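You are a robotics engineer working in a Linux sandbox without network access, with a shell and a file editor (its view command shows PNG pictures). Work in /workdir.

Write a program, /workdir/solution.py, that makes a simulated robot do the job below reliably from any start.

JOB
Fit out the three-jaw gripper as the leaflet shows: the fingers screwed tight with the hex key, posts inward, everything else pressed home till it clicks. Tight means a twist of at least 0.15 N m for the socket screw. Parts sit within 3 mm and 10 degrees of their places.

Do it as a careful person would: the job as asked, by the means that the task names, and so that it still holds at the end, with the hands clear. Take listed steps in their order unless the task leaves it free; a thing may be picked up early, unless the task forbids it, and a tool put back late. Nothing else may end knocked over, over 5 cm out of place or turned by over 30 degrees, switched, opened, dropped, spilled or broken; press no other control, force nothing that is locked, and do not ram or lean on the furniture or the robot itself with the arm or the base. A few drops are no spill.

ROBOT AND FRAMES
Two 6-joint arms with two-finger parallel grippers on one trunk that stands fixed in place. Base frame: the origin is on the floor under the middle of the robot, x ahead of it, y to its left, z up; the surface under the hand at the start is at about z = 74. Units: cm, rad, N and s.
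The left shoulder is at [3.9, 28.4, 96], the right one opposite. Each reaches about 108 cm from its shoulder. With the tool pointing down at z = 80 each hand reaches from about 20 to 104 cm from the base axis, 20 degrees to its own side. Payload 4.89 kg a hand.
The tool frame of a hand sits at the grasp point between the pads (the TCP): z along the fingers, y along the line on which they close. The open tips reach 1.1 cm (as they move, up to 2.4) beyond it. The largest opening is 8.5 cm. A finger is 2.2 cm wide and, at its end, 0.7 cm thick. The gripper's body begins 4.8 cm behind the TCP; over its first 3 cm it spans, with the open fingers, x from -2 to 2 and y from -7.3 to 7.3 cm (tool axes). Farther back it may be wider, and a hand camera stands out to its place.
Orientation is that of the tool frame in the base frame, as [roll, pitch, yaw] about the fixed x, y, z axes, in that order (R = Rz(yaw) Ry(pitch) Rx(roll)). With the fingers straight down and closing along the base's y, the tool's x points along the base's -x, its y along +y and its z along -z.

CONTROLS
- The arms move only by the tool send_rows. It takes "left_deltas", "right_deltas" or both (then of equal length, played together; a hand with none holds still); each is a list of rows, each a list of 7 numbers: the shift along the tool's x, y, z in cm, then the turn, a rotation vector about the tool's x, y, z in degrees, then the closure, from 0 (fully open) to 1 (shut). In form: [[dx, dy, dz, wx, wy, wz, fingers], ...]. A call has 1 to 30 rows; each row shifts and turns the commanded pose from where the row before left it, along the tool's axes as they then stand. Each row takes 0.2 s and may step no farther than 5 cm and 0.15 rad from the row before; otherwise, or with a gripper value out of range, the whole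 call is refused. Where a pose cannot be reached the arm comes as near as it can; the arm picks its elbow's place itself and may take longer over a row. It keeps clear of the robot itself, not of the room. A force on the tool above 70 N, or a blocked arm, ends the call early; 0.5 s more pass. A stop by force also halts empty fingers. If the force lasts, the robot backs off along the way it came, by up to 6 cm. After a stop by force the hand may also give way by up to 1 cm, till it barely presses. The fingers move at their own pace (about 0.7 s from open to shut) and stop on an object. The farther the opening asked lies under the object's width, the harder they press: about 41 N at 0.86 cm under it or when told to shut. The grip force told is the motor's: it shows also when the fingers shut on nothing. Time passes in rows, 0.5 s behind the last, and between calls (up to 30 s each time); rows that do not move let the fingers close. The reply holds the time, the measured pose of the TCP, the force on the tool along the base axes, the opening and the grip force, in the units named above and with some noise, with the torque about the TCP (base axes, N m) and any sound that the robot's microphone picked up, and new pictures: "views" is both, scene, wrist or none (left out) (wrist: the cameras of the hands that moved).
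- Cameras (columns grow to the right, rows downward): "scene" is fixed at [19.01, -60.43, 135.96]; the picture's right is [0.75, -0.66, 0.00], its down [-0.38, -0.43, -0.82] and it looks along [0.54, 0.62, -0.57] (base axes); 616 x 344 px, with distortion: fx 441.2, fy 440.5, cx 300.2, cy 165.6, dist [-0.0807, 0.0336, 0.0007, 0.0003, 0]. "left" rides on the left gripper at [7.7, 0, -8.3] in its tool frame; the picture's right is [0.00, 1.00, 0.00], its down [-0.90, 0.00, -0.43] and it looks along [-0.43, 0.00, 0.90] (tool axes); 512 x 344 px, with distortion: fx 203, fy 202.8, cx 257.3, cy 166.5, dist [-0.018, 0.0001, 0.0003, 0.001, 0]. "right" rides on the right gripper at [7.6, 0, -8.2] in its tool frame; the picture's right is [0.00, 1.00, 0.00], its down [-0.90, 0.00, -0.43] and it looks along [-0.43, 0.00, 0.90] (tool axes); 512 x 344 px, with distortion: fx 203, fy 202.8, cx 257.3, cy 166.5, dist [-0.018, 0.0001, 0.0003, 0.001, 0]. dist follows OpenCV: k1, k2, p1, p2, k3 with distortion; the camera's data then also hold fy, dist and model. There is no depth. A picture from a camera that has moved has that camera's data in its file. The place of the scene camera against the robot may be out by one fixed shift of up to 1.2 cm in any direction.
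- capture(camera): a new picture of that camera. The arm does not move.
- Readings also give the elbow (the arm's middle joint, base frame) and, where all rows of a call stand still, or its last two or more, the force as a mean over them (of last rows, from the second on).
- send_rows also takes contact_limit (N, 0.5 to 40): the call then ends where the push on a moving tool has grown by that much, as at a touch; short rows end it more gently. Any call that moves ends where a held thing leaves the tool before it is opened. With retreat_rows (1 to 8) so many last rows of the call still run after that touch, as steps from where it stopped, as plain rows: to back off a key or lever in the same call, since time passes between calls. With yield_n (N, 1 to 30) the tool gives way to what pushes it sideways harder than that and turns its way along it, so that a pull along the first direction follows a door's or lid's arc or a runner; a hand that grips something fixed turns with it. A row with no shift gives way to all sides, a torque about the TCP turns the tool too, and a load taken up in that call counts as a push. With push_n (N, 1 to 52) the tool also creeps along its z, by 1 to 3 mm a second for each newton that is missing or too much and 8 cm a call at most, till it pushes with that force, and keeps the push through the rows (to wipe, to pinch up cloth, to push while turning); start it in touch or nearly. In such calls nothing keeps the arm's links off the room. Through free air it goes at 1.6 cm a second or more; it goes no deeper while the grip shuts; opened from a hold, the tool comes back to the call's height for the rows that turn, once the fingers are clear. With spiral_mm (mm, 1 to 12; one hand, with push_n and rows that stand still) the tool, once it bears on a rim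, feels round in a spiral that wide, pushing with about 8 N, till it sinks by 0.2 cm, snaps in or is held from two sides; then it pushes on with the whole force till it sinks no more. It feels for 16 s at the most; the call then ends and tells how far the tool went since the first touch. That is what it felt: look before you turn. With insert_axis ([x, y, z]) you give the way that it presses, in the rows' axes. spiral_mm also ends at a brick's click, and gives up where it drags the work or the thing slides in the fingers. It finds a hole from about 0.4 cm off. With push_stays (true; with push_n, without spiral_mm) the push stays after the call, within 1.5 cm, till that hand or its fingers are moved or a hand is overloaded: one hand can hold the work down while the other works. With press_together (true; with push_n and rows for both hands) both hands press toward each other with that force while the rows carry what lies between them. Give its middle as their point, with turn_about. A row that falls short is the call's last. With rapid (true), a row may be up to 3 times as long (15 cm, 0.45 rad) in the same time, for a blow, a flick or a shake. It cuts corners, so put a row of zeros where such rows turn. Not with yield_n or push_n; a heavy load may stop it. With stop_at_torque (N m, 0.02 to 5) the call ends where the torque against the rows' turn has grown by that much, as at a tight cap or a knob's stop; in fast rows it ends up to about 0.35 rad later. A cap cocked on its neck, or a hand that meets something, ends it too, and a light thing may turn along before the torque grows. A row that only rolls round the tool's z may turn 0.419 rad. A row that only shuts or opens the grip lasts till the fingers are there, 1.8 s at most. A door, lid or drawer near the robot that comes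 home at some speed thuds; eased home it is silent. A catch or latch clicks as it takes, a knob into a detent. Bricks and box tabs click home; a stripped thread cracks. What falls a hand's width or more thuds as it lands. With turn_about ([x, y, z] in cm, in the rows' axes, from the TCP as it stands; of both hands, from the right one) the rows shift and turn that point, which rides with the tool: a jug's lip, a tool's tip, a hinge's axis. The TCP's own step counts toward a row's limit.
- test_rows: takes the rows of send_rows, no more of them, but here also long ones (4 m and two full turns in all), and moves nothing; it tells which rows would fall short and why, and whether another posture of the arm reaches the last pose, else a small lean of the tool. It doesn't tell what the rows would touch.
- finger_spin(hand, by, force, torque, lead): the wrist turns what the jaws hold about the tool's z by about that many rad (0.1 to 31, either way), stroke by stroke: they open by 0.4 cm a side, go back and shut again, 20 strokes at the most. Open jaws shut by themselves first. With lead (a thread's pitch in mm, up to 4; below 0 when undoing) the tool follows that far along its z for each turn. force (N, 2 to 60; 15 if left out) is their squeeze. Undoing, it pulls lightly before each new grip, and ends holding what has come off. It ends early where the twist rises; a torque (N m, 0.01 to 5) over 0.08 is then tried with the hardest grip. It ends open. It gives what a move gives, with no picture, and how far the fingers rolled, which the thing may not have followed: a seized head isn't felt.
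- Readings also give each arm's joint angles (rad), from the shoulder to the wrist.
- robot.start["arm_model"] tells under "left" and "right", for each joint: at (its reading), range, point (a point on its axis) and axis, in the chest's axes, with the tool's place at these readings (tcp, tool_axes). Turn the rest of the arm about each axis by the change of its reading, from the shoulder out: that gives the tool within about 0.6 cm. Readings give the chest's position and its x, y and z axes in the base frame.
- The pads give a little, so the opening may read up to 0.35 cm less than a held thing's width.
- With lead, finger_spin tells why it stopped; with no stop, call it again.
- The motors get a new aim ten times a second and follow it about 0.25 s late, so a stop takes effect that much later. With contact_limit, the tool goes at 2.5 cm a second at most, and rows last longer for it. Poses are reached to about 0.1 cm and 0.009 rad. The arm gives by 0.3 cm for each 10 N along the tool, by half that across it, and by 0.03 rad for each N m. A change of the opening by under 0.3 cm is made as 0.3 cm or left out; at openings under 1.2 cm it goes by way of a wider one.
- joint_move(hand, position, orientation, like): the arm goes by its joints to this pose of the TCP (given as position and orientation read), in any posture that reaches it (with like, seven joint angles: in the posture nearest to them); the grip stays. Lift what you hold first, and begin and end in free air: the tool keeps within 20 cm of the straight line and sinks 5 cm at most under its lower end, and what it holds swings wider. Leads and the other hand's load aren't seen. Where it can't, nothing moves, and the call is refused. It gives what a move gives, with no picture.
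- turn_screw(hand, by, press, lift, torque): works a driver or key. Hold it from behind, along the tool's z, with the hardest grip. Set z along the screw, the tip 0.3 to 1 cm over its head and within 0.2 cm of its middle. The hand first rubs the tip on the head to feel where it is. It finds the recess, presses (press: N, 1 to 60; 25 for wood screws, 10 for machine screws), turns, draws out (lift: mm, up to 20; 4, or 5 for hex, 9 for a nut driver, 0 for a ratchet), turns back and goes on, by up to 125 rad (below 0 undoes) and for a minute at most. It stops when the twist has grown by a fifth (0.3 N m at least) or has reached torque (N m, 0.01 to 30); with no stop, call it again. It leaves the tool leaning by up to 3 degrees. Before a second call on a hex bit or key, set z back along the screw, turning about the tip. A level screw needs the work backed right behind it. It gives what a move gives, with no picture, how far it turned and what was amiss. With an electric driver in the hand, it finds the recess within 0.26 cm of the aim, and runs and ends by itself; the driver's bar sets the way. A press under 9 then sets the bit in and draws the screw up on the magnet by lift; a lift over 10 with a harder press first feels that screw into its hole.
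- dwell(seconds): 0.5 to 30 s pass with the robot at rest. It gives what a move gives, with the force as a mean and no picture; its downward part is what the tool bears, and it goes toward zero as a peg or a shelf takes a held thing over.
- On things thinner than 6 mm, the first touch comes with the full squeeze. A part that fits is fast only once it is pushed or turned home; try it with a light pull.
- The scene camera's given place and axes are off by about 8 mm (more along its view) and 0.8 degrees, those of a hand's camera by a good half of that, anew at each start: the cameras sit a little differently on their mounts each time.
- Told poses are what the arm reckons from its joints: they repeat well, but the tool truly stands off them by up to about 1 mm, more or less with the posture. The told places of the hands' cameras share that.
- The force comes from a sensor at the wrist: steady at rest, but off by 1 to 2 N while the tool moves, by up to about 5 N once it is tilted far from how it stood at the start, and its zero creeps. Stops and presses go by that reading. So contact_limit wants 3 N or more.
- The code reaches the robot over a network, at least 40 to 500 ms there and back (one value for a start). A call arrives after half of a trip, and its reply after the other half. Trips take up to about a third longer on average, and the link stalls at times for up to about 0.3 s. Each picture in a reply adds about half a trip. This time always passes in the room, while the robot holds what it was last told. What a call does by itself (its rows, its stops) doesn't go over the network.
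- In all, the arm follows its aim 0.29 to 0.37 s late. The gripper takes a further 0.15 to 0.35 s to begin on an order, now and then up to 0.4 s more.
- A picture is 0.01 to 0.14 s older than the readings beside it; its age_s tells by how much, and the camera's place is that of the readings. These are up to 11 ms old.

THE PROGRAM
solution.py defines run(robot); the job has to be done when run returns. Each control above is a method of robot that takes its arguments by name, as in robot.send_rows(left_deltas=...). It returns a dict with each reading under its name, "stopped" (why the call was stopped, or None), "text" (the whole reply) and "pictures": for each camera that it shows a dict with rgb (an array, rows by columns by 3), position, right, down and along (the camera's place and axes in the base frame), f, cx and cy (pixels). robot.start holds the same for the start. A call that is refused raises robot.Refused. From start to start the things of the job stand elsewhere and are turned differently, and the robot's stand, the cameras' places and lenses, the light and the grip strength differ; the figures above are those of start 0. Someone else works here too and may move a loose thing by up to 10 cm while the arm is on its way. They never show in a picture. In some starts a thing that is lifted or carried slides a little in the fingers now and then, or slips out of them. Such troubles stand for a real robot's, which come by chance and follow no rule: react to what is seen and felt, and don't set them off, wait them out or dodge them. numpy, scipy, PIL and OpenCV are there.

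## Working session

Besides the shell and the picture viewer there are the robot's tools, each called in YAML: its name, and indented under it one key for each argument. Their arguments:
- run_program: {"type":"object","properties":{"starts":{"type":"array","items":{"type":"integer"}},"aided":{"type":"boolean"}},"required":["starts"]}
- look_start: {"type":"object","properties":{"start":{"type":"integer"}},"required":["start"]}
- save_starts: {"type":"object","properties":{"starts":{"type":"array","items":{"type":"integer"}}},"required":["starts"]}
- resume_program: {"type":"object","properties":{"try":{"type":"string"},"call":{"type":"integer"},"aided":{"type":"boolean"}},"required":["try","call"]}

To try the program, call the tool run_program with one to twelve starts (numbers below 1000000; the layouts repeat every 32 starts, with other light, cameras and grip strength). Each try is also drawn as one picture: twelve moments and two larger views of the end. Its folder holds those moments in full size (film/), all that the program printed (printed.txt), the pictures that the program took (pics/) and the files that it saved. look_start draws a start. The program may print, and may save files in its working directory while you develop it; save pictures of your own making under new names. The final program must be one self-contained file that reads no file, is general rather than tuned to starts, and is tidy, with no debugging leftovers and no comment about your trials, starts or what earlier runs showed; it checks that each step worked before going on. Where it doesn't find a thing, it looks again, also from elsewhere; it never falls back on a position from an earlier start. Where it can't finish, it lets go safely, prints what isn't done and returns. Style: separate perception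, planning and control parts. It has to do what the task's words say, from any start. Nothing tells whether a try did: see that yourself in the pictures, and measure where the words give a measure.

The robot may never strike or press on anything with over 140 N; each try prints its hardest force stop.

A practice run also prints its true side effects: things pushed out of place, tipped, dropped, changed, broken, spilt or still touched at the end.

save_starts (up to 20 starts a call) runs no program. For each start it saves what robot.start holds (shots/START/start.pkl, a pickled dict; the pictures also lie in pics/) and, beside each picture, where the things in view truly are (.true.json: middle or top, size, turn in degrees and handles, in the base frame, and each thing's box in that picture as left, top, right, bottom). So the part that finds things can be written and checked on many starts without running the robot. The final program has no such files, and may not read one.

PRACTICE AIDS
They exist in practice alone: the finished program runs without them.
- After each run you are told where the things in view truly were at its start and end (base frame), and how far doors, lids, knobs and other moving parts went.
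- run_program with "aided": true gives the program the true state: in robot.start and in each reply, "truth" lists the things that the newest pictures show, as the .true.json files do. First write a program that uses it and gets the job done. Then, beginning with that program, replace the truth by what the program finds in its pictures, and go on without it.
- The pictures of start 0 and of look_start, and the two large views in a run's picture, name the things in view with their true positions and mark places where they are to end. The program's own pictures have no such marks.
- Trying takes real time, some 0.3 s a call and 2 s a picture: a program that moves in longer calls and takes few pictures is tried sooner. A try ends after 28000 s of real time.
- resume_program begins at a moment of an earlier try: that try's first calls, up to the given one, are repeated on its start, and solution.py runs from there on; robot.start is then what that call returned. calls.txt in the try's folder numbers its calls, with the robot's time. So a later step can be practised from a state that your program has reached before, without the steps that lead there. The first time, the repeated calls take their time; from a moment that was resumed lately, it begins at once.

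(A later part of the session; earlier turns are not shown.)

```bash
cd /workdir && sed -n 250,420p runs/021_start3/log.txt | grep -v "^      >> stopped in row .* (right hand): the force on" | cut -c1-200
```

```text
#141  t=1382.2 {'turn_about': [0.08949960968052868, -0.0397006051499199, 10.301509940730737]} | r[2] [54.4, 7.28, 93.11] lean[0.3, -0.0] yaw154.5 F[2.1, -0.1, 0.9] Tz0.34 g2.0/34.6 
#142 capture t=None {'camera': 'right'} PIC16 
      >> taken
TRUE tight screw [-3.   5.3 10.1] err [ 0.04 -0.04  2.25] yaw -107.0 tilt 0
TRUE tight key [-3.   5.3 10.1] err [ 0.24 -0.04 -3.95] yaw 155.0 tilt 2
   depth 1.26 tip at [-0.04  0.08 -1.34]
#143  t=1383.7 {'turn_about': [0.08949960968052868, -0.0397006051499199, 10.301509940730737]} | r[1] [54.39, 7.28, 93.11] lean[0.3, -0.0] yaw155.9 F[1.4, -0.2, 0.8] Tz0.0 g2.0/34.9 
#144  t=1384.8 {'turn_about': [0.08949960968052868, -0.0397006051499199, 10.301509940730737]} | r[1] [54.39, 7.28, 93.09] lean[0.2, -0.0] yaw158.0 F[0.1, 0.1, 0.6] Tz-0.01 g2.0/34.7 
#145  t=1386.0 {'turn_about': [0.08949960968052868, -0.0397006051499199, 10.301509940730737]} | r[1] [54.38, 7.27, 93.16] lean[0.2, 0.0] yaw160.2 F[1.1, 0.0, 0.0] Tz-0.01 g2.0/35.1 
#146  t=1387.3 {} | r[2] [54.38, 7.26, 95.11] lean[0.2, 0.0] yaw160.2 F[0.6, 0.5, 0.4] Tz0.0 g2.0/35.3 
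#147 capture t=None {'camera': 'right'} PIC17 
      >> taken
TRUE out screw [-3.   5.3 10.1] err [ 0.04 -0.04  2.25] yaw -107.0 tilt 0
TRUE out key [-3.   5.3 10.1] err [ 0.24 -0.04 -5.95] yaw 160.0 tilt 2
   depth -0.74 tip at [-0.07  0.05  0.66]
======= screw 2
tip [ 0.   0.  10.3]
#148  t=1389.8 {} | r[6] [54.56, -3.77, 95.43] lean[0.1, -0.1] yaw190.6 F[0.1, -0.4, 0.9] Tz-0.02 g2.0/34.9 
#149  t=1392.3 {'contact_limit': 4} | r[11] [54.56, -3.76, 94.13] lean[0.1, -0.1] yaw190.6 F[0.4, 0.1, 2.1] Tz0.0 g2.0/34.8 
#150 capture t=None {'camera': 'right'} PIC18 
      >> taken
TRUE rim screw [-3.  -5.3 10.1] err [ 0.02 -0.    1.45] yaw 60.0 tilt 0
TRUE rim key [-3.  -5.3 10.1] err [ 0.02  0.4  -5.05] yaw -169.0 tilt 2
   depth 0.0 tip at [ 0.08 -0.58 -0.32]
#151  t=1393.8 {} | r[1] [54.57, -3.72, 94.7] lean[0.1, -0.1] yaw190.6 F[0.9, -0.3, -0.4] Tz-0.01 g2.0/34.6 
#152  t=1395.1 {} | r[2] [54.5, -3.19, 94.95] lean[0.1, -0.1] yaw190.6 F[1.2, -0.1, 0.1] Tz-0.01 g2.0/34.8 
#153  t=1397.2 {'contact_limit': 4} | r[8] [54.49, -3.2, 94.11] lean[0.1, -0.1] yaw190.6 F[0.3, -0.4, 2.1] Tz-0.01 g2.0/34.5 
#154 capture t=None {'camera': 'right'} PIC19 
      >> taken
TRUE peck 191 screw [-3.  -5.3 10.1] err [ 0.12 -0.    1.45] yaw 60.0 tilt 0
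TRUE peck 191 key [-3.  -5.3 10.1] err [ 0.12 -0.1  -4.95] yaw -169.0 tilt 2
   depth 0.02 tip at [ 0.01 -0.02 -0.34]
#155  t=1415.1 {'push_n': 7, 'spiral_mm': 3} | r[4] [54.26, -3.22, 93.89] lean[-0.8, 0.3] yaw190.0 F[-3.9, -2.1, 7.5] Tz-0.02 g2.0/35.6 
      >> the right tool went since the first touch: [-0.23, -0.03, -0.21]
#156 capture t=None {'camera': 'right'} PIC20 
      >> taken
TRUE spiral 191 screw [-3.  -5.3 10.1] err [ 0.02 -0.    1.45] yaw 54.0 tilt 0
TRUE spiral 191 key [-3.  -5.3 10.1] err [ 0.32 -0.   -4.85] yaw -170.0 tilt 3
   depth 0.24 tip at [-0.29 -0.2  -0.55]
#157  t=1416.6 {} | r[1] [54.46, -3.2, 94.28] lean[-0.2, -0.7] yaw191.0 F[0.7, 0.0, -0.1] Tz-0.01 g2.0/34.9 
#158  t=1418.1 {} | r[3] [54.55, -3.14, 94.92] lean[-0.3, 0.1] yaw178.7 F[0.9, -0.2, 0.0] Tz0.01 g2.0/34.3 
#159  t=1420.2 {'contact_limit': 4} | r[8] [54.56, -3.16, 94.01] lean[-0.3, 0.1] yaw178.8 F[0.8, -0.2, 1.8] Tz0.0 g2.0/34.8 
#160 capture t=None {'camera': 'right'} PIC21 
      >> taken
TRUE peck 179 screw [-3.  -5.3 10.1] err [ 0.12 -0.    1.45] yaw 54.0 tilt 0
TRUE peck 179 key [-3.  -5.3 10.1] err [ 0.02 -0.1  -4.95] yaw 179.0 tilt 3
   depth 0.12 tip at [ 0.01 -0.06 -0.44]
#161  t=1438.1 {'push_n': 7, 'spiral_mm': 3} | r[4] [54.17, -3.24, 93.85] lean[-0.6, -0.9] yaw178.4 F[4.4, -0.3, 7.7] Tz-0.01 g2.0/35.1 
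      >> the right tool went since the first touch: [-0.39, -0.08, -0.16]
#162 capture t=None {'camera': 'right'} PIC22 
      >> taken
TRUE spiral 179 screw [-3.  -5.3 10.1] err [ 0.12 -0.    1.45] yaw 48.0 tilt 0
TRUE spiral 179 key [-3.  -5.3 10.1] err [ 0.42 -0.1  -4.85] yaw 179.0 tilt 4
   depth 0.28 tip at [-0.2  -0.2  -0.59]
#163  t=1439.6 {} | r[1] [53.96, -3.21, 94.02] lean[-0.8, -0.1] yaw178.4 F[1.2, -0.4, -0.4] Tz-0.01 g2.0/34.8 
#164  t=1441.2 {} | r[3] [54.62, -3.1, 95.0] lean[-0.1, 0.1] yaw167.4 F[0.7, -0.4, 0.3] Tz-0.01 g2.0/34.7 
#165  t=1443.4 {'contact_limit': 4} | r[8] [54.63, -3.15, 93.97] lean[-0.1, 0.2] yaw166.9 F[1.3, 0.1, 1.8] Tz-0.01 g2.0/35.0 
#166 capture t=None {'camera': 'right'} PIC23 
      >> taken
TRUE peck 167 screw [-3.  -5.3 10.1] err [ 0.12 -0.    1.45] yaw 48.0 tilt 0
TRUE peck 167 key [-3.  -5.3 10.1] err [ 0.02 -0.2  -4.95] yaw 167.0 tilt 3
   depth 0.16 tip at [ 0.04 -0.   -0.48]
#167  t=1461.3 {'push_n': 7, 'spiral_mm': 3} | r[4] [54.76, -3.03, 93.8] lean[-0.9, 1.0] yaw167.6 F[-5.1, -4.6, 7.3] Tz-0.03 g2.0/34.8 
      >> the right tool went since the first touch: [0.16, 0.08, -0.16]
#168 capture t=None {'camera': 'right'} PIC24 
      >> taken
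TRUE spiral 167 screw [-3.  -5.3 10.1] err [ 0.02 -0.    1.45] yaw 43.0 tilt 0
TRUE spiral 167 key [-3.  -5.3 10.1] err [ 0.02 -0.2  -4.85] yaw 168.0 tilt 2
   depth 0.33 tip at [ 0.02 -0.03 -0.64]
#169  t=1462.8 {} | r[1] [54.93, -2.89, 94.14] lean[0.1, -0.1] yaw167.0 F[0.6, -0.2, 0.0] Tz0.0 g2.0/34.5 
#170  t=1464.3 {} | r[3] [54.57, -3.23, 94.94] lean[0.0, -0.1] yaw154.7 F[1.7, 0.1, -0.2] Tz-0.01 g2.0/35.2 
#171  t=1467.0 {'contact_limit': 4} | r[8] [54.57, -3.28, 93.8] lean[0.0, -0.1] yaw154.7 F[0.8, 0.1, 2.1] Tz0.0 g2.0/35.2 
#172 capture t=None {'camera': 'right'} PIC25 
      >> taken
TRUE peck 155 screw [-3.  -5.3 10.1] err [ 0.12 -0.    1.45] yaw 43.0 tilt 0
TRUE peck 155 key [-3.  -5.3 10.1] err [ 0.12 -0.1  -4.85] yaw 155.0 tilt 1
   depth 0.33 tip at [ 0.01 -0.11 -0.65]
#173  t=1484.9 {'push_n': 7, 'spiral_mm': 3} | r[4] [54.71, -3.15, 93.72] lean[-0.4, 0.8] yaw154.2 F[-4.2, -2.5, 7.9] Tz0.0 g2.0/34.5 
      >> the right tool went since the first touch: [0.12, 0.06, -0.07]
#174 capture t=None {'camera': 'right'} PIC26 
      >> taken
TRUE spiral 155 screw [-3.  -5.3 10.1] err [ 0.02 -0.    1.45] yaw 36.0 tilt 0
TRUE spiral 155 key [-3.  -5.3 10.1] err [ 0.12 -0.2  -4.85] yaw 154.0 tilt 2
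   depth 0.41 tip at [-0.02 -0.06 -0.72]
tip [-6.99581300e-03  8.93698570e-02  1.03024223e+01]
#175  t=1491.2 {'turn_about': [-0.00699581300027536, 0.08936985702271262, 10.302422344120577], 'push_n': 4, 'stop_at_torque': 0.1} | r[25] [54.78, -3.14, 93.79] lean[-0.1, -0.1] yaw-133.6 F[0.8, -0.6,
#176  t=1492.3 {} | r[1] [54.76, -3.14, 94.77] lean[-0.0, -0.0] yaw-133.7 F[1.0, -0.2, 0.3] Tz-0.01 g2.0/34.8 
#177  t=1499.2 {} | r[30] [54.53, -3.18, 94.81] lean[-0.0, -0.2] yaw116.4 F[1.1, 0.3, -0.2] Tz-0.01 g2.0/34.3 
#178  t=1501.3 {} | r[6] [54.5, -3.23, 94.77] lean[0.0, -0.2] yaw166.1 F[1.0, -0.1, 0.8] Tz-0.01 g2.0/34.9 
#179  t=1503.8 {'contact_limit': 4} | r[7] [54.52, -3.27, 93.69] lean[-0.1, -0.2] yaw166.1 F[1.0, -0.5, 1.6] Tz0.0 g2.0/34.5 
   re-entry -0.1
#180  t=1510.0 {'turn_about': [-0.00699581300027536, 0.08936985702271262, 10.302422344120577], 'push_n': 4, 'stop_at_torque': 0.1} | r[26] [54.45, -3.26, 93.37] lean[-0.3, -0.3] yaw-133.6 F[3.2, -0.1,
#181  t=1511.1 {} | r[1] [54.35, -3.21, 94.4] lean[-0.1, -0.2] yaw-133.7 F[1.1, -0.2, 0.3] Tz-0.02 g2.0/34.3 
#182  t=1518.0 {} | r[30] [54.42, -3.26, 94.4] lean[0.1, 0.1] yaw116.0 F[1.3, -0.3, 0.5] Tz0.0 g2.0/34.9 
#183  t=1520.2 {} | r[6] [54.37, -3.16, 94.43] lean[-0.0, 0.2] yaw166.1 F[1.2, -0.1, 0.0] Tz-0.02 g2.0/34.5 
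#184  t=1522.5 {'contact_limit': 4} | r[7] [54.56, -3.23, 93.23] lean[-0.3, 0.2] yaw166.0 F[0.6, -1.6, 3.4] Tz-0.01 g2.0/34.7 
   re-entry -0.14
#185  t=1528.7 {'turn_about': [-0.00699581300027536, 0.08936985702271262, 10.302422344120577], 'push_n': 4, 'stop_at_torque': 0.1} | r[26] [54.54, -3.33, 93.12] lean[0.1, 0.2] yaw-133.8 F[0.5, 0.3, 3.
#186  t=1529.8 {} | r[1] [54.53, -3.32, 94.09] lean[0.1, 0.2] yaw-134.1 F[0.9, 0.0, -0.3] Tz-0.02 g2.0/35.0 
#187  t=1536.8 {} | r[30] [54.55, -3.27, 94.09] lean[-0.0, 0.1] yaw116.0 F[0.7, -1.1, 0.8] Tz-0.01 g2.0/35.0 
#188  t=1538.9 {} | r[6] [54.56, -3.27, 94.1] lean[-0.0, 0.0] yaw165.8 F[1.2, -0.6, 0.2] Tz-0.01 g2.0/34.9 
#189  t=1541.3 {'contact_limit': 4} | r[7] [54.53, -3.27, 93.1] lean[-0.0, 0.0] yaw165.8 F[1.1, -1.1, 2.1] Tz0.02 g2.0/35.0 
   re-entry -0.02
#190  t=1547.3 {'turn_about': [-0.00699581300027536, 0.08936985702271262, 10.302422344120577], 'push_n': 4, 'stop_at_torque': 0.1} | r[25] [54.48, -3.26, 93.02] lean[-0.3, -0.1] yaw-133.7 F[2.4, -0.6,
#191  t=1548.4 {} | r[1] [54.44, -3.28, 94.04] lean[-0.1, 0.1] yaw-134.0 F[1.0, -0.3, -0.4] Tz-0.01 g2.0/34.7 
#192  t=1555.3 {} | r[30] [54.48, -3.33, 94.06] lean[0.6, 0.3] yaw115.8 F[0.8, 0.2, 0.3] Tz0.01 g2.0/34.7 
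#193  t=1557.4 {} | r[6] [54.42, -3.29, 94.05] lean[0.4, 0.1] yaw165.7 F[1.1, 0.1, 0.1] Tz0.01 g2.0/34.5 
#194  t=1559.5 {'contact_limit': 4} | r[7] [54.53, -3.32, 93.32] lean[0.2, 0.1] yaw166.2 F[0.7, -1.0, 0.2] Tz0.0 g2.0/34.9 
   re-entry 0.3
#195  t=1565.7 {'turn_about': [-0.00699581300027536, 0.08936985702271262, 10.302422344120577], 'push_n': 4, 'stop_at_torque': 0.1} | r[26] [54.5, -3.32, 93.16] lean[0.0, -0.1] yaw-133.8 F[3.4, -0.9, 0
#196  t=1566.8 {} | r[1] [54.39, -3.27, 94.22] lean[0.2, 0.1] yaw-133.8 F[1.2, -0.3, -0.4] Tz-0.01 g2.0/34.7 
#197  t=1573.8 {} | r[30] [54.43, -3.29, 94.25] lean[-0.0, 0.0] yaw116.0 F[1.0, 0.1, 0.3] Tz-0.01 g2.0/35.3 
#198  t=1575.9 {} | r[6] [54.43, -3.29, 94.2] lean[0.4, 0.1] yaw166.0 F[0.4, -0.3, 0.3] Tz0.0 g2.0/34.7 
#199  t=1578.2 {'contact_limit': 4} | r[7] [54.57, -3.29, 92.93] lean[-0.0, 0.3] yaw166.0 F[0.4, -1.5, 2.0] Tz0.02 g2.0/35.0 
   re-entry -0.23
#200  t=1584.3 {'turn_about': [-0.00699581300027536, 0.08936985702271262, 10.302422344120577], 'push_n': 4, 'stop_at_torque': 0.1} | r[26] [54.54, -3.31, 92.78] lean[0.1, -0.0] yaw-134.4 F[1.9, -0.7, 
#201  t=1585.5 {} | r[1] [54.43, -3.26, 93.78] lean[0.1, 0.1] yaw-134.1 F[1.0, -0.1, -0.7] Tz0.0 g2.0/34.9 
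#202  t=1592.4 {} | r[30] [54.51, -3.24, 93.85] lean[-0.1, 0.0] yaw115.7 F[1.1, 0.0, 0.1] Tz-0.01 g2.0/34.7 
#203  t=1594.5 {} | r[6] [54.5, -3.28, 93.81] lean[-0.0, 0.2] yaw165.7 F[0.9, 0.2, 0.5] Tz0.0 g2.0/35.0 
#204  t=1596.8 {'contact_limit': 4} | r[7] [54.57, -3.3, 92.79] lean[-0.1, 0.1] yaw165.7 F[0.4, -0.4, 1.6] Tz0.01 g2.0/35.2 
   re-entry 0.01
#205  t=1602.8 {'turn_about': [-0.00699581300027536, 0.08936985702271262, 10.302422344120577], 'push_n': 4, 'stop_at_torque': 0.1} | r[25] [54.46, -3.35, 92.71] lean[0.3, -0.3] yaw-134.4 F[4.4, 0.3, 3
#206  t=1603.9 {} | r[1] [54.43, -3.33, 93.71] lean[0.1, 0.4] yaw-134.1 F[0.8, 0.4, 0.0] Tz0.01 g2.0/34.7 
#207  t=1610.9 {} | r[30] [54.41, -3.27, 93.69] lean[-0.1, -0.1] yaw116.0 F[1.0, -0.4, 0.3] Tz0.02 g2.0/35.2 
#208  t=1613.0 {} | r[6] [54.41, -3.27, 93.7] lean[-0.1, -0.1] yaw165.8 F[0.3, 0.1, 0.8] Tz0.0 g2.0/34.4 
#209  t=1615.5 {'contact_limit': 4} | r[7] [54.52, -3.27, 92.69] lean[-0.1, -0.1] yaw165.8 F[1.3, 0.1, 0.6] Tz0.0 g2.0/34.7 
   re-entry -0.02
#210  t=1620.9 {'turn_about': [-0.00699581300027536, 0.08936985702271262, 10.302422344120577], 'push_n': 4, 'stop_at_torque': 0.1} | r[25] [54.43, -3.34, 92.61] lean[0.1, -0.5] yaw-97.6 F[0.9, 0.3, 2.
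      >> stopped in row 24 (right hand): the torque grew by the amount asked; the commanded pose is now the measured one
#211 capture t=None {'camera': 'right'} PIC27 
      >> taken
TRUE stop screw [-3.  -5.3 10.1] err [ 0.02 -0.    2.25] yaw 49.0 tilt 0
TRUE stop key [-3.  -5.3 10.1] err [ 0.12  0.1  -3.75] yaw -96.0 tilt 2
   depth 1.52 tip at [ 0.08 -0.04 -1.84]
#212  t=1622.6 {'turn_about': [-0.00699581300027536, 0.08936985702271262, 10.302422344120577]} | r[2] [54.44, -3.33, 92.6] lean[0.1, -0.5] yaw-98.8 F[0.9, -0.1, 0.8] Tz0.02 g2.0/35.3 
#213  t=1624.0 {'turn_about': [-0.00699581300027536, 0.08936985702271262, 10.302422344120577]} | r[2] [54.44, -3.34, 92.6] lean[0.1, -0.5] yaw-101.8 F[1.1, -0.2, 0.8] Tz0.01 g2.0/33.7 
#214  t=1625.4 {'turn_about': [-0.00699581300027536, 0.08936985702271262, 10.302422344120577]} | r[2] [54.44, -3.33, 92.61] lean[0.1, -0.5] yaw-104.7 F[0.6, 0.1, 1.1] Tz0.01 g2.0/34.6 
#215  t=1626.8 {'turn_about': [-0.00699581300027536, 0.08936985702271262, 10.302422344120577]} | r[2] [54.45, -3.32, 92.61] lean[0.1, -0.4] yaw-107.6 F[1.6, 0.2, 1.0] Tz0.11 g2.0/34.7 
#216  t=1628.1 {'turn_about': [-0.00699581300027536, 0.08936985702271262, 10.302422344120577]} | r[2] [54.42, -3.32, 92.61] lean[0.1, -0.7] yaw-110.4 F[1.4, 1.0, 0.2] Tz0.3 g2.0/34.7 
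#217  t=1629.4 {'turn_about': [-0.00699581300027536, 0.08936985702271262, 10.302422344120577]} | r[2] [54.46, -3.28, 92.61] lean[-0.2, -0.5] yaw-113.1 F[1.2, 1.6, 0.5] Tz0.31 g2.0/35.1 
#218 capture t=None {'camera': 'right'} PIC28 
      >> taken
TRUE tight screw [-3.  -5.3 10.1] err [ 0.02 -0.    2.25] yaw 45.0 tilt 0
TRUE tight key [-3.  -5.3 10.1] err [ 0.12  0.1  -3.75] yaw -113.0 tilt 2
   depth 1.52 tip at [ 0.1  -0.05 -1.84]
#219  t=1631.0 {'turn_about': [-0.00699581300027536, 0.08936985702271262, 10.302422344120577]} | r[1] [54.45, -3.32, 92.6] lean[0.1, -0.4] yaw-111.8 F[0.5, 0.2, 1.5] Tz0.02 g2.0/34.4 
#220  t=1632.2 {'turn_about': [-0.00699581300027536, 0.08936985702271262, 10.302422344120577]} | r[1] [54.46, -3.33, 92.6] lean[0.3, -0.4] yaw-109.9 F[1.1, -0.2, 1.4] Tz0.01 g2.0/34.6 
#221  t=1633.3 {'turn_about': [-0.00699581300027536, 0.08936985702271262, 10.302422344120577]} | r[1] [54.45, -3.33, 92.6] lean[0.3, -0.4] yaw-107.8 F[1.3, -0.2, 0.6] Tz-0.01 g2.0/34.5 
#222  t=1634.6 {} | r[2] [54.45, -3.34, 94.62] lean[0.3, -0.4] yaw-107.7 F[0.4, -0.5, -0.3] Tz0.0 g2.0/35.1 
#223 capture t=None {'camera': 'right'} PIC29 
      >> taken
TRUE out screw [-3.  -5.3 10.1] err [ 0.02 -0.    2.25] yaw 45.0 tilt 0
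TRUE out key [-3.  -5.3 10.1] err [ 0.12  0.1  -5.75] yaw -107.0 tilt 2
   depth -0.49 tip at [ 0.08 -0.02  0.17]
#224  t=1639.9 {} | r[20] [54.16, -37.71, 90.39] lean[-0.2, 0.2] yaw33.2 F[1.0, 0.7, 0.3] Tz0.02 g2.0/34.9 
#225  t=1642.6 {'contact_limit': 4} | r[17] [54.18, -37.61, 87.87] lean[0.0, -0.1] yaw33.1 F[1.1, 0.4, -0.6] Tz0.0 g2.0/34.3 
#226  t=1663.4 {'push_n': 8, 'spiral_mm': 8} | r[4] [53.53, -37.57, 84.1] lean[-1.1, -0.1] yaw33.1 F[1.4, -6.4, 8.2] Tz0.0 g2.0/34.6 
      >> the right tool went since the first touch: [-0.64, 0.09, -0.07]
#227  t=1664.7 {'contact_limit': 5} | r[2] [53.49, -37.43, 84.15] lean[-0.8, 0.1] yaw33.0 F[1.9, -3.1, -0.4] Tz0.0 g2.0/34.3 
#228  t=1666.2 {} | r[1] [53.45, -37.29, 84.14] lean[-0.2, 0.1] yaw33.5 F[1.1, -0.4, 1.3] Tz-0.01 g3.56/0.0 
```

```bash
cd /workdir && for r in 009 010 011 012 013 014; do echo "== $r"; grep -n "turn_screw" runs/${r}_start27/calls.txt | cut -c1-200 | head -5; done; grep -n -A12 "turn_screw" runs/010_start27/printed.txt | cut -c1-400 | head -80; tail -30 runs/010_start27/solution.py
```

```text
== 009
== 010
65:65 205.3 s turn_screw
== 011
== 012
== 013
== 014
    c.move({B:[(hole+UP*(tip+6),Q),(hole+UP*(tip+0.5),Q)]},views='wrist',tag='over'); c.truth(name,hole)
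    c.rel(B,[0,0,-3.0],step=0.15,contact_limit=4,tag='probe')
    log('depth',hole[2]+tip-c.pose(B)[0][2])
    for f in forces:
        c.move({B:[c.cmd[B]]*4},push_n=f,tag=f'push{f}'); log('depth',round(hole[2]+tip-c.pose(B)[0][2],2))
    c.jaw(B,gap); c.rel(B,[0,0,4],Q=Q,views='wrist');c.truth(name,hole); sync(c,B)
def run(robot):
    c=Ctl(robot)
    try:
        B=pick_hand(c,'right',[37.8,3.1],86,2.7,1.3,0.95,0.5,1.0,True)
        J=Rz(-120)
        hole=FX+J@[4.5,0,81.4]; insert(c,B,hole,2.4+2.7-0.95,'dowel',yaw=-30,gap=2.2,forces=(8,12,16))
        top_press(c,B,hole+UP*1.4,tool(-30),(15,30)); c.truth('dowel',hole)
        h='right'; Q=tool(13); p=np.array([52.9,-21.1,76.55]); c.grip[h]=clo(3.6)
        c.move({B:[(c.cmd[B][0]+UP*8,tool()),([40,35,100],tool())],h:[(p+UP*14,Q),(p+UP*6,Q)]},views='wrist',tag='above finger')
        c.go(h,p,step=1.5); c.jaw(h,0,views='wrist')
        Q=tool(-120); tip=2.55
        c.move({h:[(p+UP*16,tool(13))]},views='wrist')
        insert(c,h,hole+UP*1.25,tip,'finger',yaw=-120,gap=3.4,forces=(5,10,20)); c.rel(h,[0,0,8])
        B=pick_hand(c,'left',[32.1,22.0],157,2.9,1.3,1.0,0.65,1.3,True)
        sh=FX+J@[6.1,0,82.6]; insert(c,B,sh,2.4+1.9,'screw',yaw=60,gap=2.6,forces=(4,))
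        c.rel(B,[0,0,10])
        h='right'; Q=tool(-35); p=np.array([56.4,-39.8,84.8]); c.grip[h]=clo(4)
        c.move({h:[(p+UP*13,Q),(p+UP*6,Q)]},views='wrist',tag='above key'); c.go(h,p,step=1.5); c.jaw(h,0,views='wrist')
        c.rel(h,[0,0,16],step=2,views='wrist'); c.truth('key',p)
        c.move({h:[(np.r_[sh[:2],101],tool()),(np.r_[sh[:2],84.4+10.3+0.6],tool())]},views='wrist',tag='key over'); c.truth('screw',sh); c.truth('hex key',sh)
        for i in range(2):
            c.last=robot.turn_screw(hand=h,by=60,press=10,lift=5,torque=0.3); c.show('turn',[h]); c.snap(h); c.truth('screw',sh); c.truth('finger',sh); c.truth('hex key',sh)
            break
    finally: c.save()
```

```bash
cd /workdir && grep -n -i -B3 -A8 "turn" runs/010_start27/printed.txt | cut -c1-500 | tail -40; for r in 011 012 013 014; do echo "== $r"; tail -22 runs/${r}_start27/solution.py | cut -c1-220; done
```

```text
== 011
    Q=tool(yaw)
    c.move({B:[(hole+UP*(tip+6),Q),(hole+UP*(tip+0.5),Q)]},views='wrist',tag='over'); c.truth(name,hole)
    c.rel(B,[0,0,-3.0],step=0.15,contact_limit=4,tag='probe')
    log('depth',hole[2]+tip-c.pose(B)[0][2])
    for f in forces:
        c.move({B:[c.cmd[B]]*4},push_n=f,tag=f'push{f}'); log('depth',round(hole[2]+tip-c.pose(B)[0][2],2))
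    c.jaw(B,gap); c.rel(B,[0,0,4],Q=Q,views='wrist');c.truth(name,hole); sync(c,B)
def run(robot):
    c=Ctl(robot); h='right'; sh=FX+Rz(-120)@[6.1,0,82.6]
    try:
        def roll(deg,n,**kw):
            c.last=robot.send_rows(right_deltas=[[0,0,0,0,0,deg/n,1]]*n,**kw); c.cmd[h]=c.pose(h); c.show(f'roll{deg}',[h]); log('   T',c.last['right_torque'])
        def state():
            c.snap(h); c.truth('screw',sh); c.truth('hex key',sh)
        P=np.r_[sh[:2],95.2]
        c.move({h:[(P,tool(80)),(P,tool(150))]})
        c.rel(h,[0,0,-2],step=0.15,contact_limit=3,tag='touch'); state()
        for i in range(4):
            roll(20,4,push_n=6); state()
        for i in range(3):
            roll(70,7,push_n=6); state()
    finally: c.save()
== 012
    c.move({B:[(hole+UP*(tip+6),Q),(hole+UP*(tip+0.5),Q)]},views='wrist',tag='over'); c.truth(name,hole)
    c.rel(B,[0,0,-3.0],step=0.15,contact_limit=4,tag='probe')
    log('depth',hole[2]+tip-c.pose(B)[0][2])
    for f in forces:
        c.move({B:[c.cmd[B]]*4},push_n=f,tag=f'push{f}'); log('depth',round(hole[2]+tip-c.pose(B)[0][2],2))
    c.jaw(B,gap); c.rel(B,[0,0,4],Q=Q,views='wrist');c.truth(name,hole); sync(c,B)
def run(robot):
    c=Ctl(robot); h='right'; sh=FX+Rz(-120)@[6.1,0,82.6]
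    try:
        def roll(deg,n,**kw):
            c.last=robot.send_rows(right_deltas=[[0,0,0,0,0,deg/n,1]]*n,**kw); c.cmd[h]=c.pose(h); c.show(f'roll{deg}',[h]); log('   T',c.last['right_torque'])
        def state():
            c.snap(h); c.truth('screw',sh); c.truth('hex key',sh)
        P=np.r_[sh[0]+0.03,sh[1],94.75]
        c.move({h:[(P+UP*.4,tool(80)),(P+UP*.4,tool(150))]})
        for i in range(9):
            c.go(h,P,tool(150-7*i)); sync(c,h); c.go(h,P-UP*1.2,tool(150-7*i),step=0.2,contact_limit=3,tag=f'touch{150-7*i}')
            if c.pose(h)[0][2]<94.15: break
        state()
        roll(0.01,3,push_n=8); state()
        roll(270,12,push_n=6); state()
    finally: c.save()
== 013
    log('depth',hole[2]+tip-c.pose(B)[0][2])
    for f in forces:
        c.move({B:[c.cmd[B]]*4},push_n=f,tag=f'push{f}'); log('depth',round(hole[2]+tip-c.pose(B)[0][2],2))
    c.jaw(B,gap); c.rel(B,[0,0,4],Q=Q,views='wrist');c.truth(name,hole); sync(c,B)
def run(robot):
    c=Ctl(robot); h='right'; sh=np.array([49.5,-8.27,0]); off=np.array([-0.12,0,0])
    try:
        def at(yaw,z): return (sh+UP*z-tool(yaw)@off,tool(yaw))
        def turn(a,b,step=12,**kw):
            n=max(1,int(abs(b-a)/step)); z=c.cmd[h][0][2]
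            c.move({h:[at(y,z) for y in np.linspace(a,b,n+1)[1:]]},ang=0.15 if step<=8.5 else 0.15,tag=f'roll{a}to{b}',**kw); log('   T',c.last['right_torque'])
        def state():
            c.snap(h); c.truth('screw',sh); c.truth('hex key',sh)
        c.move({h:[at(80,95.2),at(150,95.2)]})
        for i in range(5):
            y=150-12*i
            c.go(h,*at(y,95)); c.go(h,*at(y,93.6),step=0.2,contact_limit=5,tag=f'touch{y}')
            if c.pose(h)[0][2]<94.1: break
        state()
        turn(y,y-.01,push_n=10); turn(y,y-16,8,push_n=10); state(); turn(y-16,y+16,8,push_n=10); state()
        turn(y+16,y-200,8,push_n=8); state()
    finally: c.save()
== 014
def run(robot):
    c=Ctl(robot); h='right'; sh=np.array([49.48,-8.26,0]); off=np.array([-0.12,0,0])
    try:
        def at(yaw,z): return (sh+UP*z-tool(yaw)@off,tool(yaw))
        def rows(rr,tag,**kw):
            c.last=robot.send_rows(right_deltas=[r+[1] for r in rr],turn_about=off.tolist()[:2]+[10.3],**kw); c.cmd[h]=c.pose(h)
            R=c.pose(h)[1]; y=np.degrees(np.arctan2(-R[1,0],-R[0,0]))
            log(tag,'yaw',round(y,1),c.last['right_position'],'F',c.last['right_wrist_force'],'T',c.last['right_torque'],c.last['right_finger_gap'],c.last['clock'],(c.last['stopped'] or '')[:200],c.last.get('heard')); re
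        def state():
            c.snap(h); c.truth('screw',sh)
        c.move({h:[at(80,95.2),at(175,95.2)]})
        c.go(h,*at(175,93.6),step=0.2,contact_limit=5,tag='touch')
        for i in range(12):
            y=rows([[0,0,0,0,0,300/13]]*13,'fwd',stop_at_torque=0.08,push_n=4)
            if c.last['stopped']: break
            rows([[0,0,-0.9,0,0,0],[0]*6]+[[0,0,0,0,0,-300/13]]*13+[[0]*6]+[[0,0,0.3,0,0,0]]*4,'back',contact_limit=4)
        state()
        for i in range(14):
            rows([[0,0,0,0,0,2]]*2,'slow')
            if abs(c.last['right_torque'][2])>0.5: break
        state()
    finally: c.save()
```

```bash
cd /workdir && ls runs/010_start27; tail -12 runs/010_start27/printed.txt | cut -c1-900; tail -12 runs/010_start27/log.txt 2>/dev/null | cut -c1-1200
```

```text
calls.txt
data.pkl
film
film.png
log.txt
pics
printed.txt
solution.py
 r p [56.25, -39.85, 84.79] e [-0.15, -0.05, -0.01] 0.54 F [0.9, 0.7, 0.0] gap 4.03 0.2 t 134.5
jaw r p [56.26, -39.85, 84.81] e [-0.14, -0.05, 0.01] 0.45 F [1.2, 1.2, 0.1] gap 2.0 36.6 t 136.3
 r p [56.34, -39.85, 100.77] e [-0.06, -0.05, -0.03] 0.51 F [0.7, 0.1, -1.1] gap 2.0 36.5 t 139.0
  truth key holder [56.4, -39.8, 76.2] -125.0 0
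key over r p [49.45, -8.24, 95.29] e [0.0, 0.04, -0.01] 0.5 F [0.2, 0.1, -1.0] gap 2.0 37.0 t 142.1
  truth socket screw [49.4, -8.3, 82.7] 145.0 0
  truth tee-handle hex key [49.5, -8.2, 90.0] 0.0 1
turn r p [49.52, -8.24, 94.24] e [0.07, 0.04, -1.06] 4.71 F [0.7, 0.2, 0.7] gap 2.0 36.6 t 205.3
    >> ['turned: 2.286', 'stopped: the bit has found no recess']
  truth socket screw [49.5, -8.3, 82.6] -125.0 0
  truth gripper finger [50.3, -6.9, 83.7] -119.0 0
  truth tee-handle hex key [49.5, -8.3, 88.9] 5.0 1
```

```bash
cd /workdir && cat dev.py | head -60; ls runs/021_start3/pics | head -50; cat mos.py crop.py
```

```text
from core import *
import pickle,glob,os,time,sys
def records(d):
    f=open(d+'/data.pkl','rb'); o=[]
    while True:
        try: o.append(pickle.load(f))
        except EOFError: return o
def load(d,mount=None):
    mount=mount or {h:Pose(CAMERA_MOUNT.p,CAMERA_MOUNT.R) for h in SIDE}; V=[]
    for i,(tag,n,r) in enumerate(records(d)):
        for h in SIDE:
            if h in r['pictures']:
                P=Pose(r[h+'_position'],Rotation.from_euler('xyz',r[h+'_orientation']).as_matrix())
                v=View(r['pictures'][h],h,P,mount[h],float(np.clip(r[h+'_finger_gap'],0,8.5))); v.tag=tag; v.i=i; v.n=n; v.truth=r.get('truth'); v.told=r['pictures'][h]['position']
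                o=OTHER[h]; v.other=Pose(r[o+'_position'],Rotation.from_euler('xyz',r[o+'_orientation']).as_matrix()); v.ogap=r[o+'_finger_gap']; V.append(v)
    return V,mount
def calibrated(d,again=False):
    V,mount=load(d); c=d+'/cal.pkl'
    if again or not os.path.exists(c):
        fx,sc=find_fixture([v for v in V if v.i==0]); F={}; OK={}
        for h in SIDE:
            F[h],OK[h]=calibrate([v for v in V if v.hand==h and (v.tag=='calib' or v.tag=='survey' and v.i in (3,4))],fx)
        pickle.dump(({h:(F[h].p,F[h].R,mount[h].p,mount[h].R,OK[h]) for h in SIDE}),open(c,'wb'))
    C=pickle.load(open(c,'rb'))
    for h in SIDE: mount[h].p,mount[h].R=C[h][2:4]
    return V,{h:Pose(*C[h][:2]) for h in SIDE},mount,{h:C[h][4] for h in SIDE}
def truths(V):
    T=[]
    for v in V:
        for t in v.truth or []:
            if not any(u['name']==t['name'] and norm(vec(*u['centre'])-t['centre'])<0.5 for u in T): T.append(t)
    return T
DIRS=sorted(glob.glob('runs/01[56]_*'),key=lambda d:int(d.split('start')[1]))
def tile(ims,cols,out):
    H=max(i.shape[0] for i in ims);W=max(i.shape[1] for i in ims)
    ims=[cv2.copyMakeBorder(i,0,H-i.shape[0],0,W-i.shape[1],0) for i in ims]
    while len(ims)%cols: ims.append(np.zeros_like(ims[0]))
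    cv2.imwrite(out,np.vstack([np.hstack(ims[i:i+cols]) for i in range(0,len(ims),cols)])[...,::-1])
def patch(v,P,r=30,s=3,text='',lines=(),img=None,gain=1):
    u=v.project(vec(*P)); im=np.clip((v.rgb if img is None else img)*gain,0,255).astype('u1')
    M=np.array([[-s,0,s*(u[0]+r)],[0,-s,s*(u[1]+r)]]); o=cv2.warpAffine(im,M,(int(2*r*s),int(2*r*s)),flags=cv2.INTER_CUBIC)
    for sol,col in lines:
        for so in sol:
            q=v.project(so.corners())@M[:,:2].T+M[:,2]
            cv2.polylines(o,[cv2.convexHull(np.round(q*16).astype('i4'))],True,col,1,cv2.LINE_AA,4)
    cv2.putText(o,text,(2,11),0,0.4,(0,255,255),1); return o
393_right.json
393_right.png
394_right.json
394_right.png
401_right.json
401_right.png
405_right.json
405_right.png
407_right.json
407_right.png
446_right.json
446_right.png
453_right.json
453_right.png
458_right.json
458_right.png
462_right.json
462_right.png
466_right.json
466_right.png
469_right.json
469_right.png
473_right.json
473_right.png
475_right.json
475_right.png
479_right.json
479_right.png
481_right.json
481_right.png
536_right.json
536_right.png
542_right.json
542_right.png
547_right.json
547_right.png
550_right.json
550_right.png
554_right.json
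554_right.png
557_right.json
557_right.png
561_right.json
561_right.png
563_right.json
563_right.png
567_right.json
567_right.png
569_right.json
569_right.png
import sys,cv2,numpy as np
# usage: mos.py out scale cols files...
out,s,cols=sys.argv[1],float(sys.argv[2]),int(sys.argv[3])
ims=[]
for f in sys.argv[4:]:
    im=cv2.imread(f)
    if 'scene' not in f and 'film' not in f and im.shape[:2]==(344,512): im=im[::-1,::-1].copy()
    im=cv2.resize(im,None,fx=s,fy=s,interpolation=cv2.INTER_CUBIC)
    cv2.putText(im,f.split('/')[-1],(3,14),0,0.5,(0,255,255),1); ims.append(im)
H=max(i.shape[0] for i in ims);W=max(i.shape[1] for i in ims)
ims=[cv2.copyMakeBorder(i,0,H-i.shape[0],0,W-i.shape[1],0) for i in ims]
while len(ims)%cols: ims.append(np.zeros_like(ims[0]))
cv2.imwrite(out,np.vstack([np.hstack(ims[i:i+cols]) for i in range(0,len(ims),cols)]))
import sys,cv2,numpy as np
# crop.py out scale cols x0 y0 x1 y1 files...  (coords in the turned picture)
out,s,cols=sys.argv[1],float(sys.argv[2]),int(sys.argv[3]); x0,y0,x1,y1=map(int,sys.argv[4:8])
ims=[]
for f in sys.argv[8:]:
    im=cv2.imread(f)[::-1,::-1][y0:y1,x0:x1].copy()
    im=cv2.resize(im,None,fx=s,fy=s,interpolation=cv2.INTER_CUBIC)
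    cv2.putText(im,f.split('/')[-1],(3,14),0,0.5,(0,255,255),1); ims.append(im)
while len(ims)%cols: ims.append(np.zeros_like(ims[0]))
cv2.imwrite(out,np.vstack([np.hstack(ims[i:i+cols]) for i in range(0,len(ims),cols)]))
```

```bash
cd /workdir && P=runs/021_start3/pics; python3 mos.py v/k1.png 1 2 $P/393_right.png $P/394_right.png $P/401_right.png $(ls $P/*.png | tail -1); python3 crop.py v/k2.png 5 4 216 130 296 220 $P/401_right.png $P/405_right.png $P/407_right.png $P/458_right.png $P/462_right.png $P/542_right.png $P/547_right.png $(ls $P/*.png | tail -2 | head -1)
```

```text
(no output)
```

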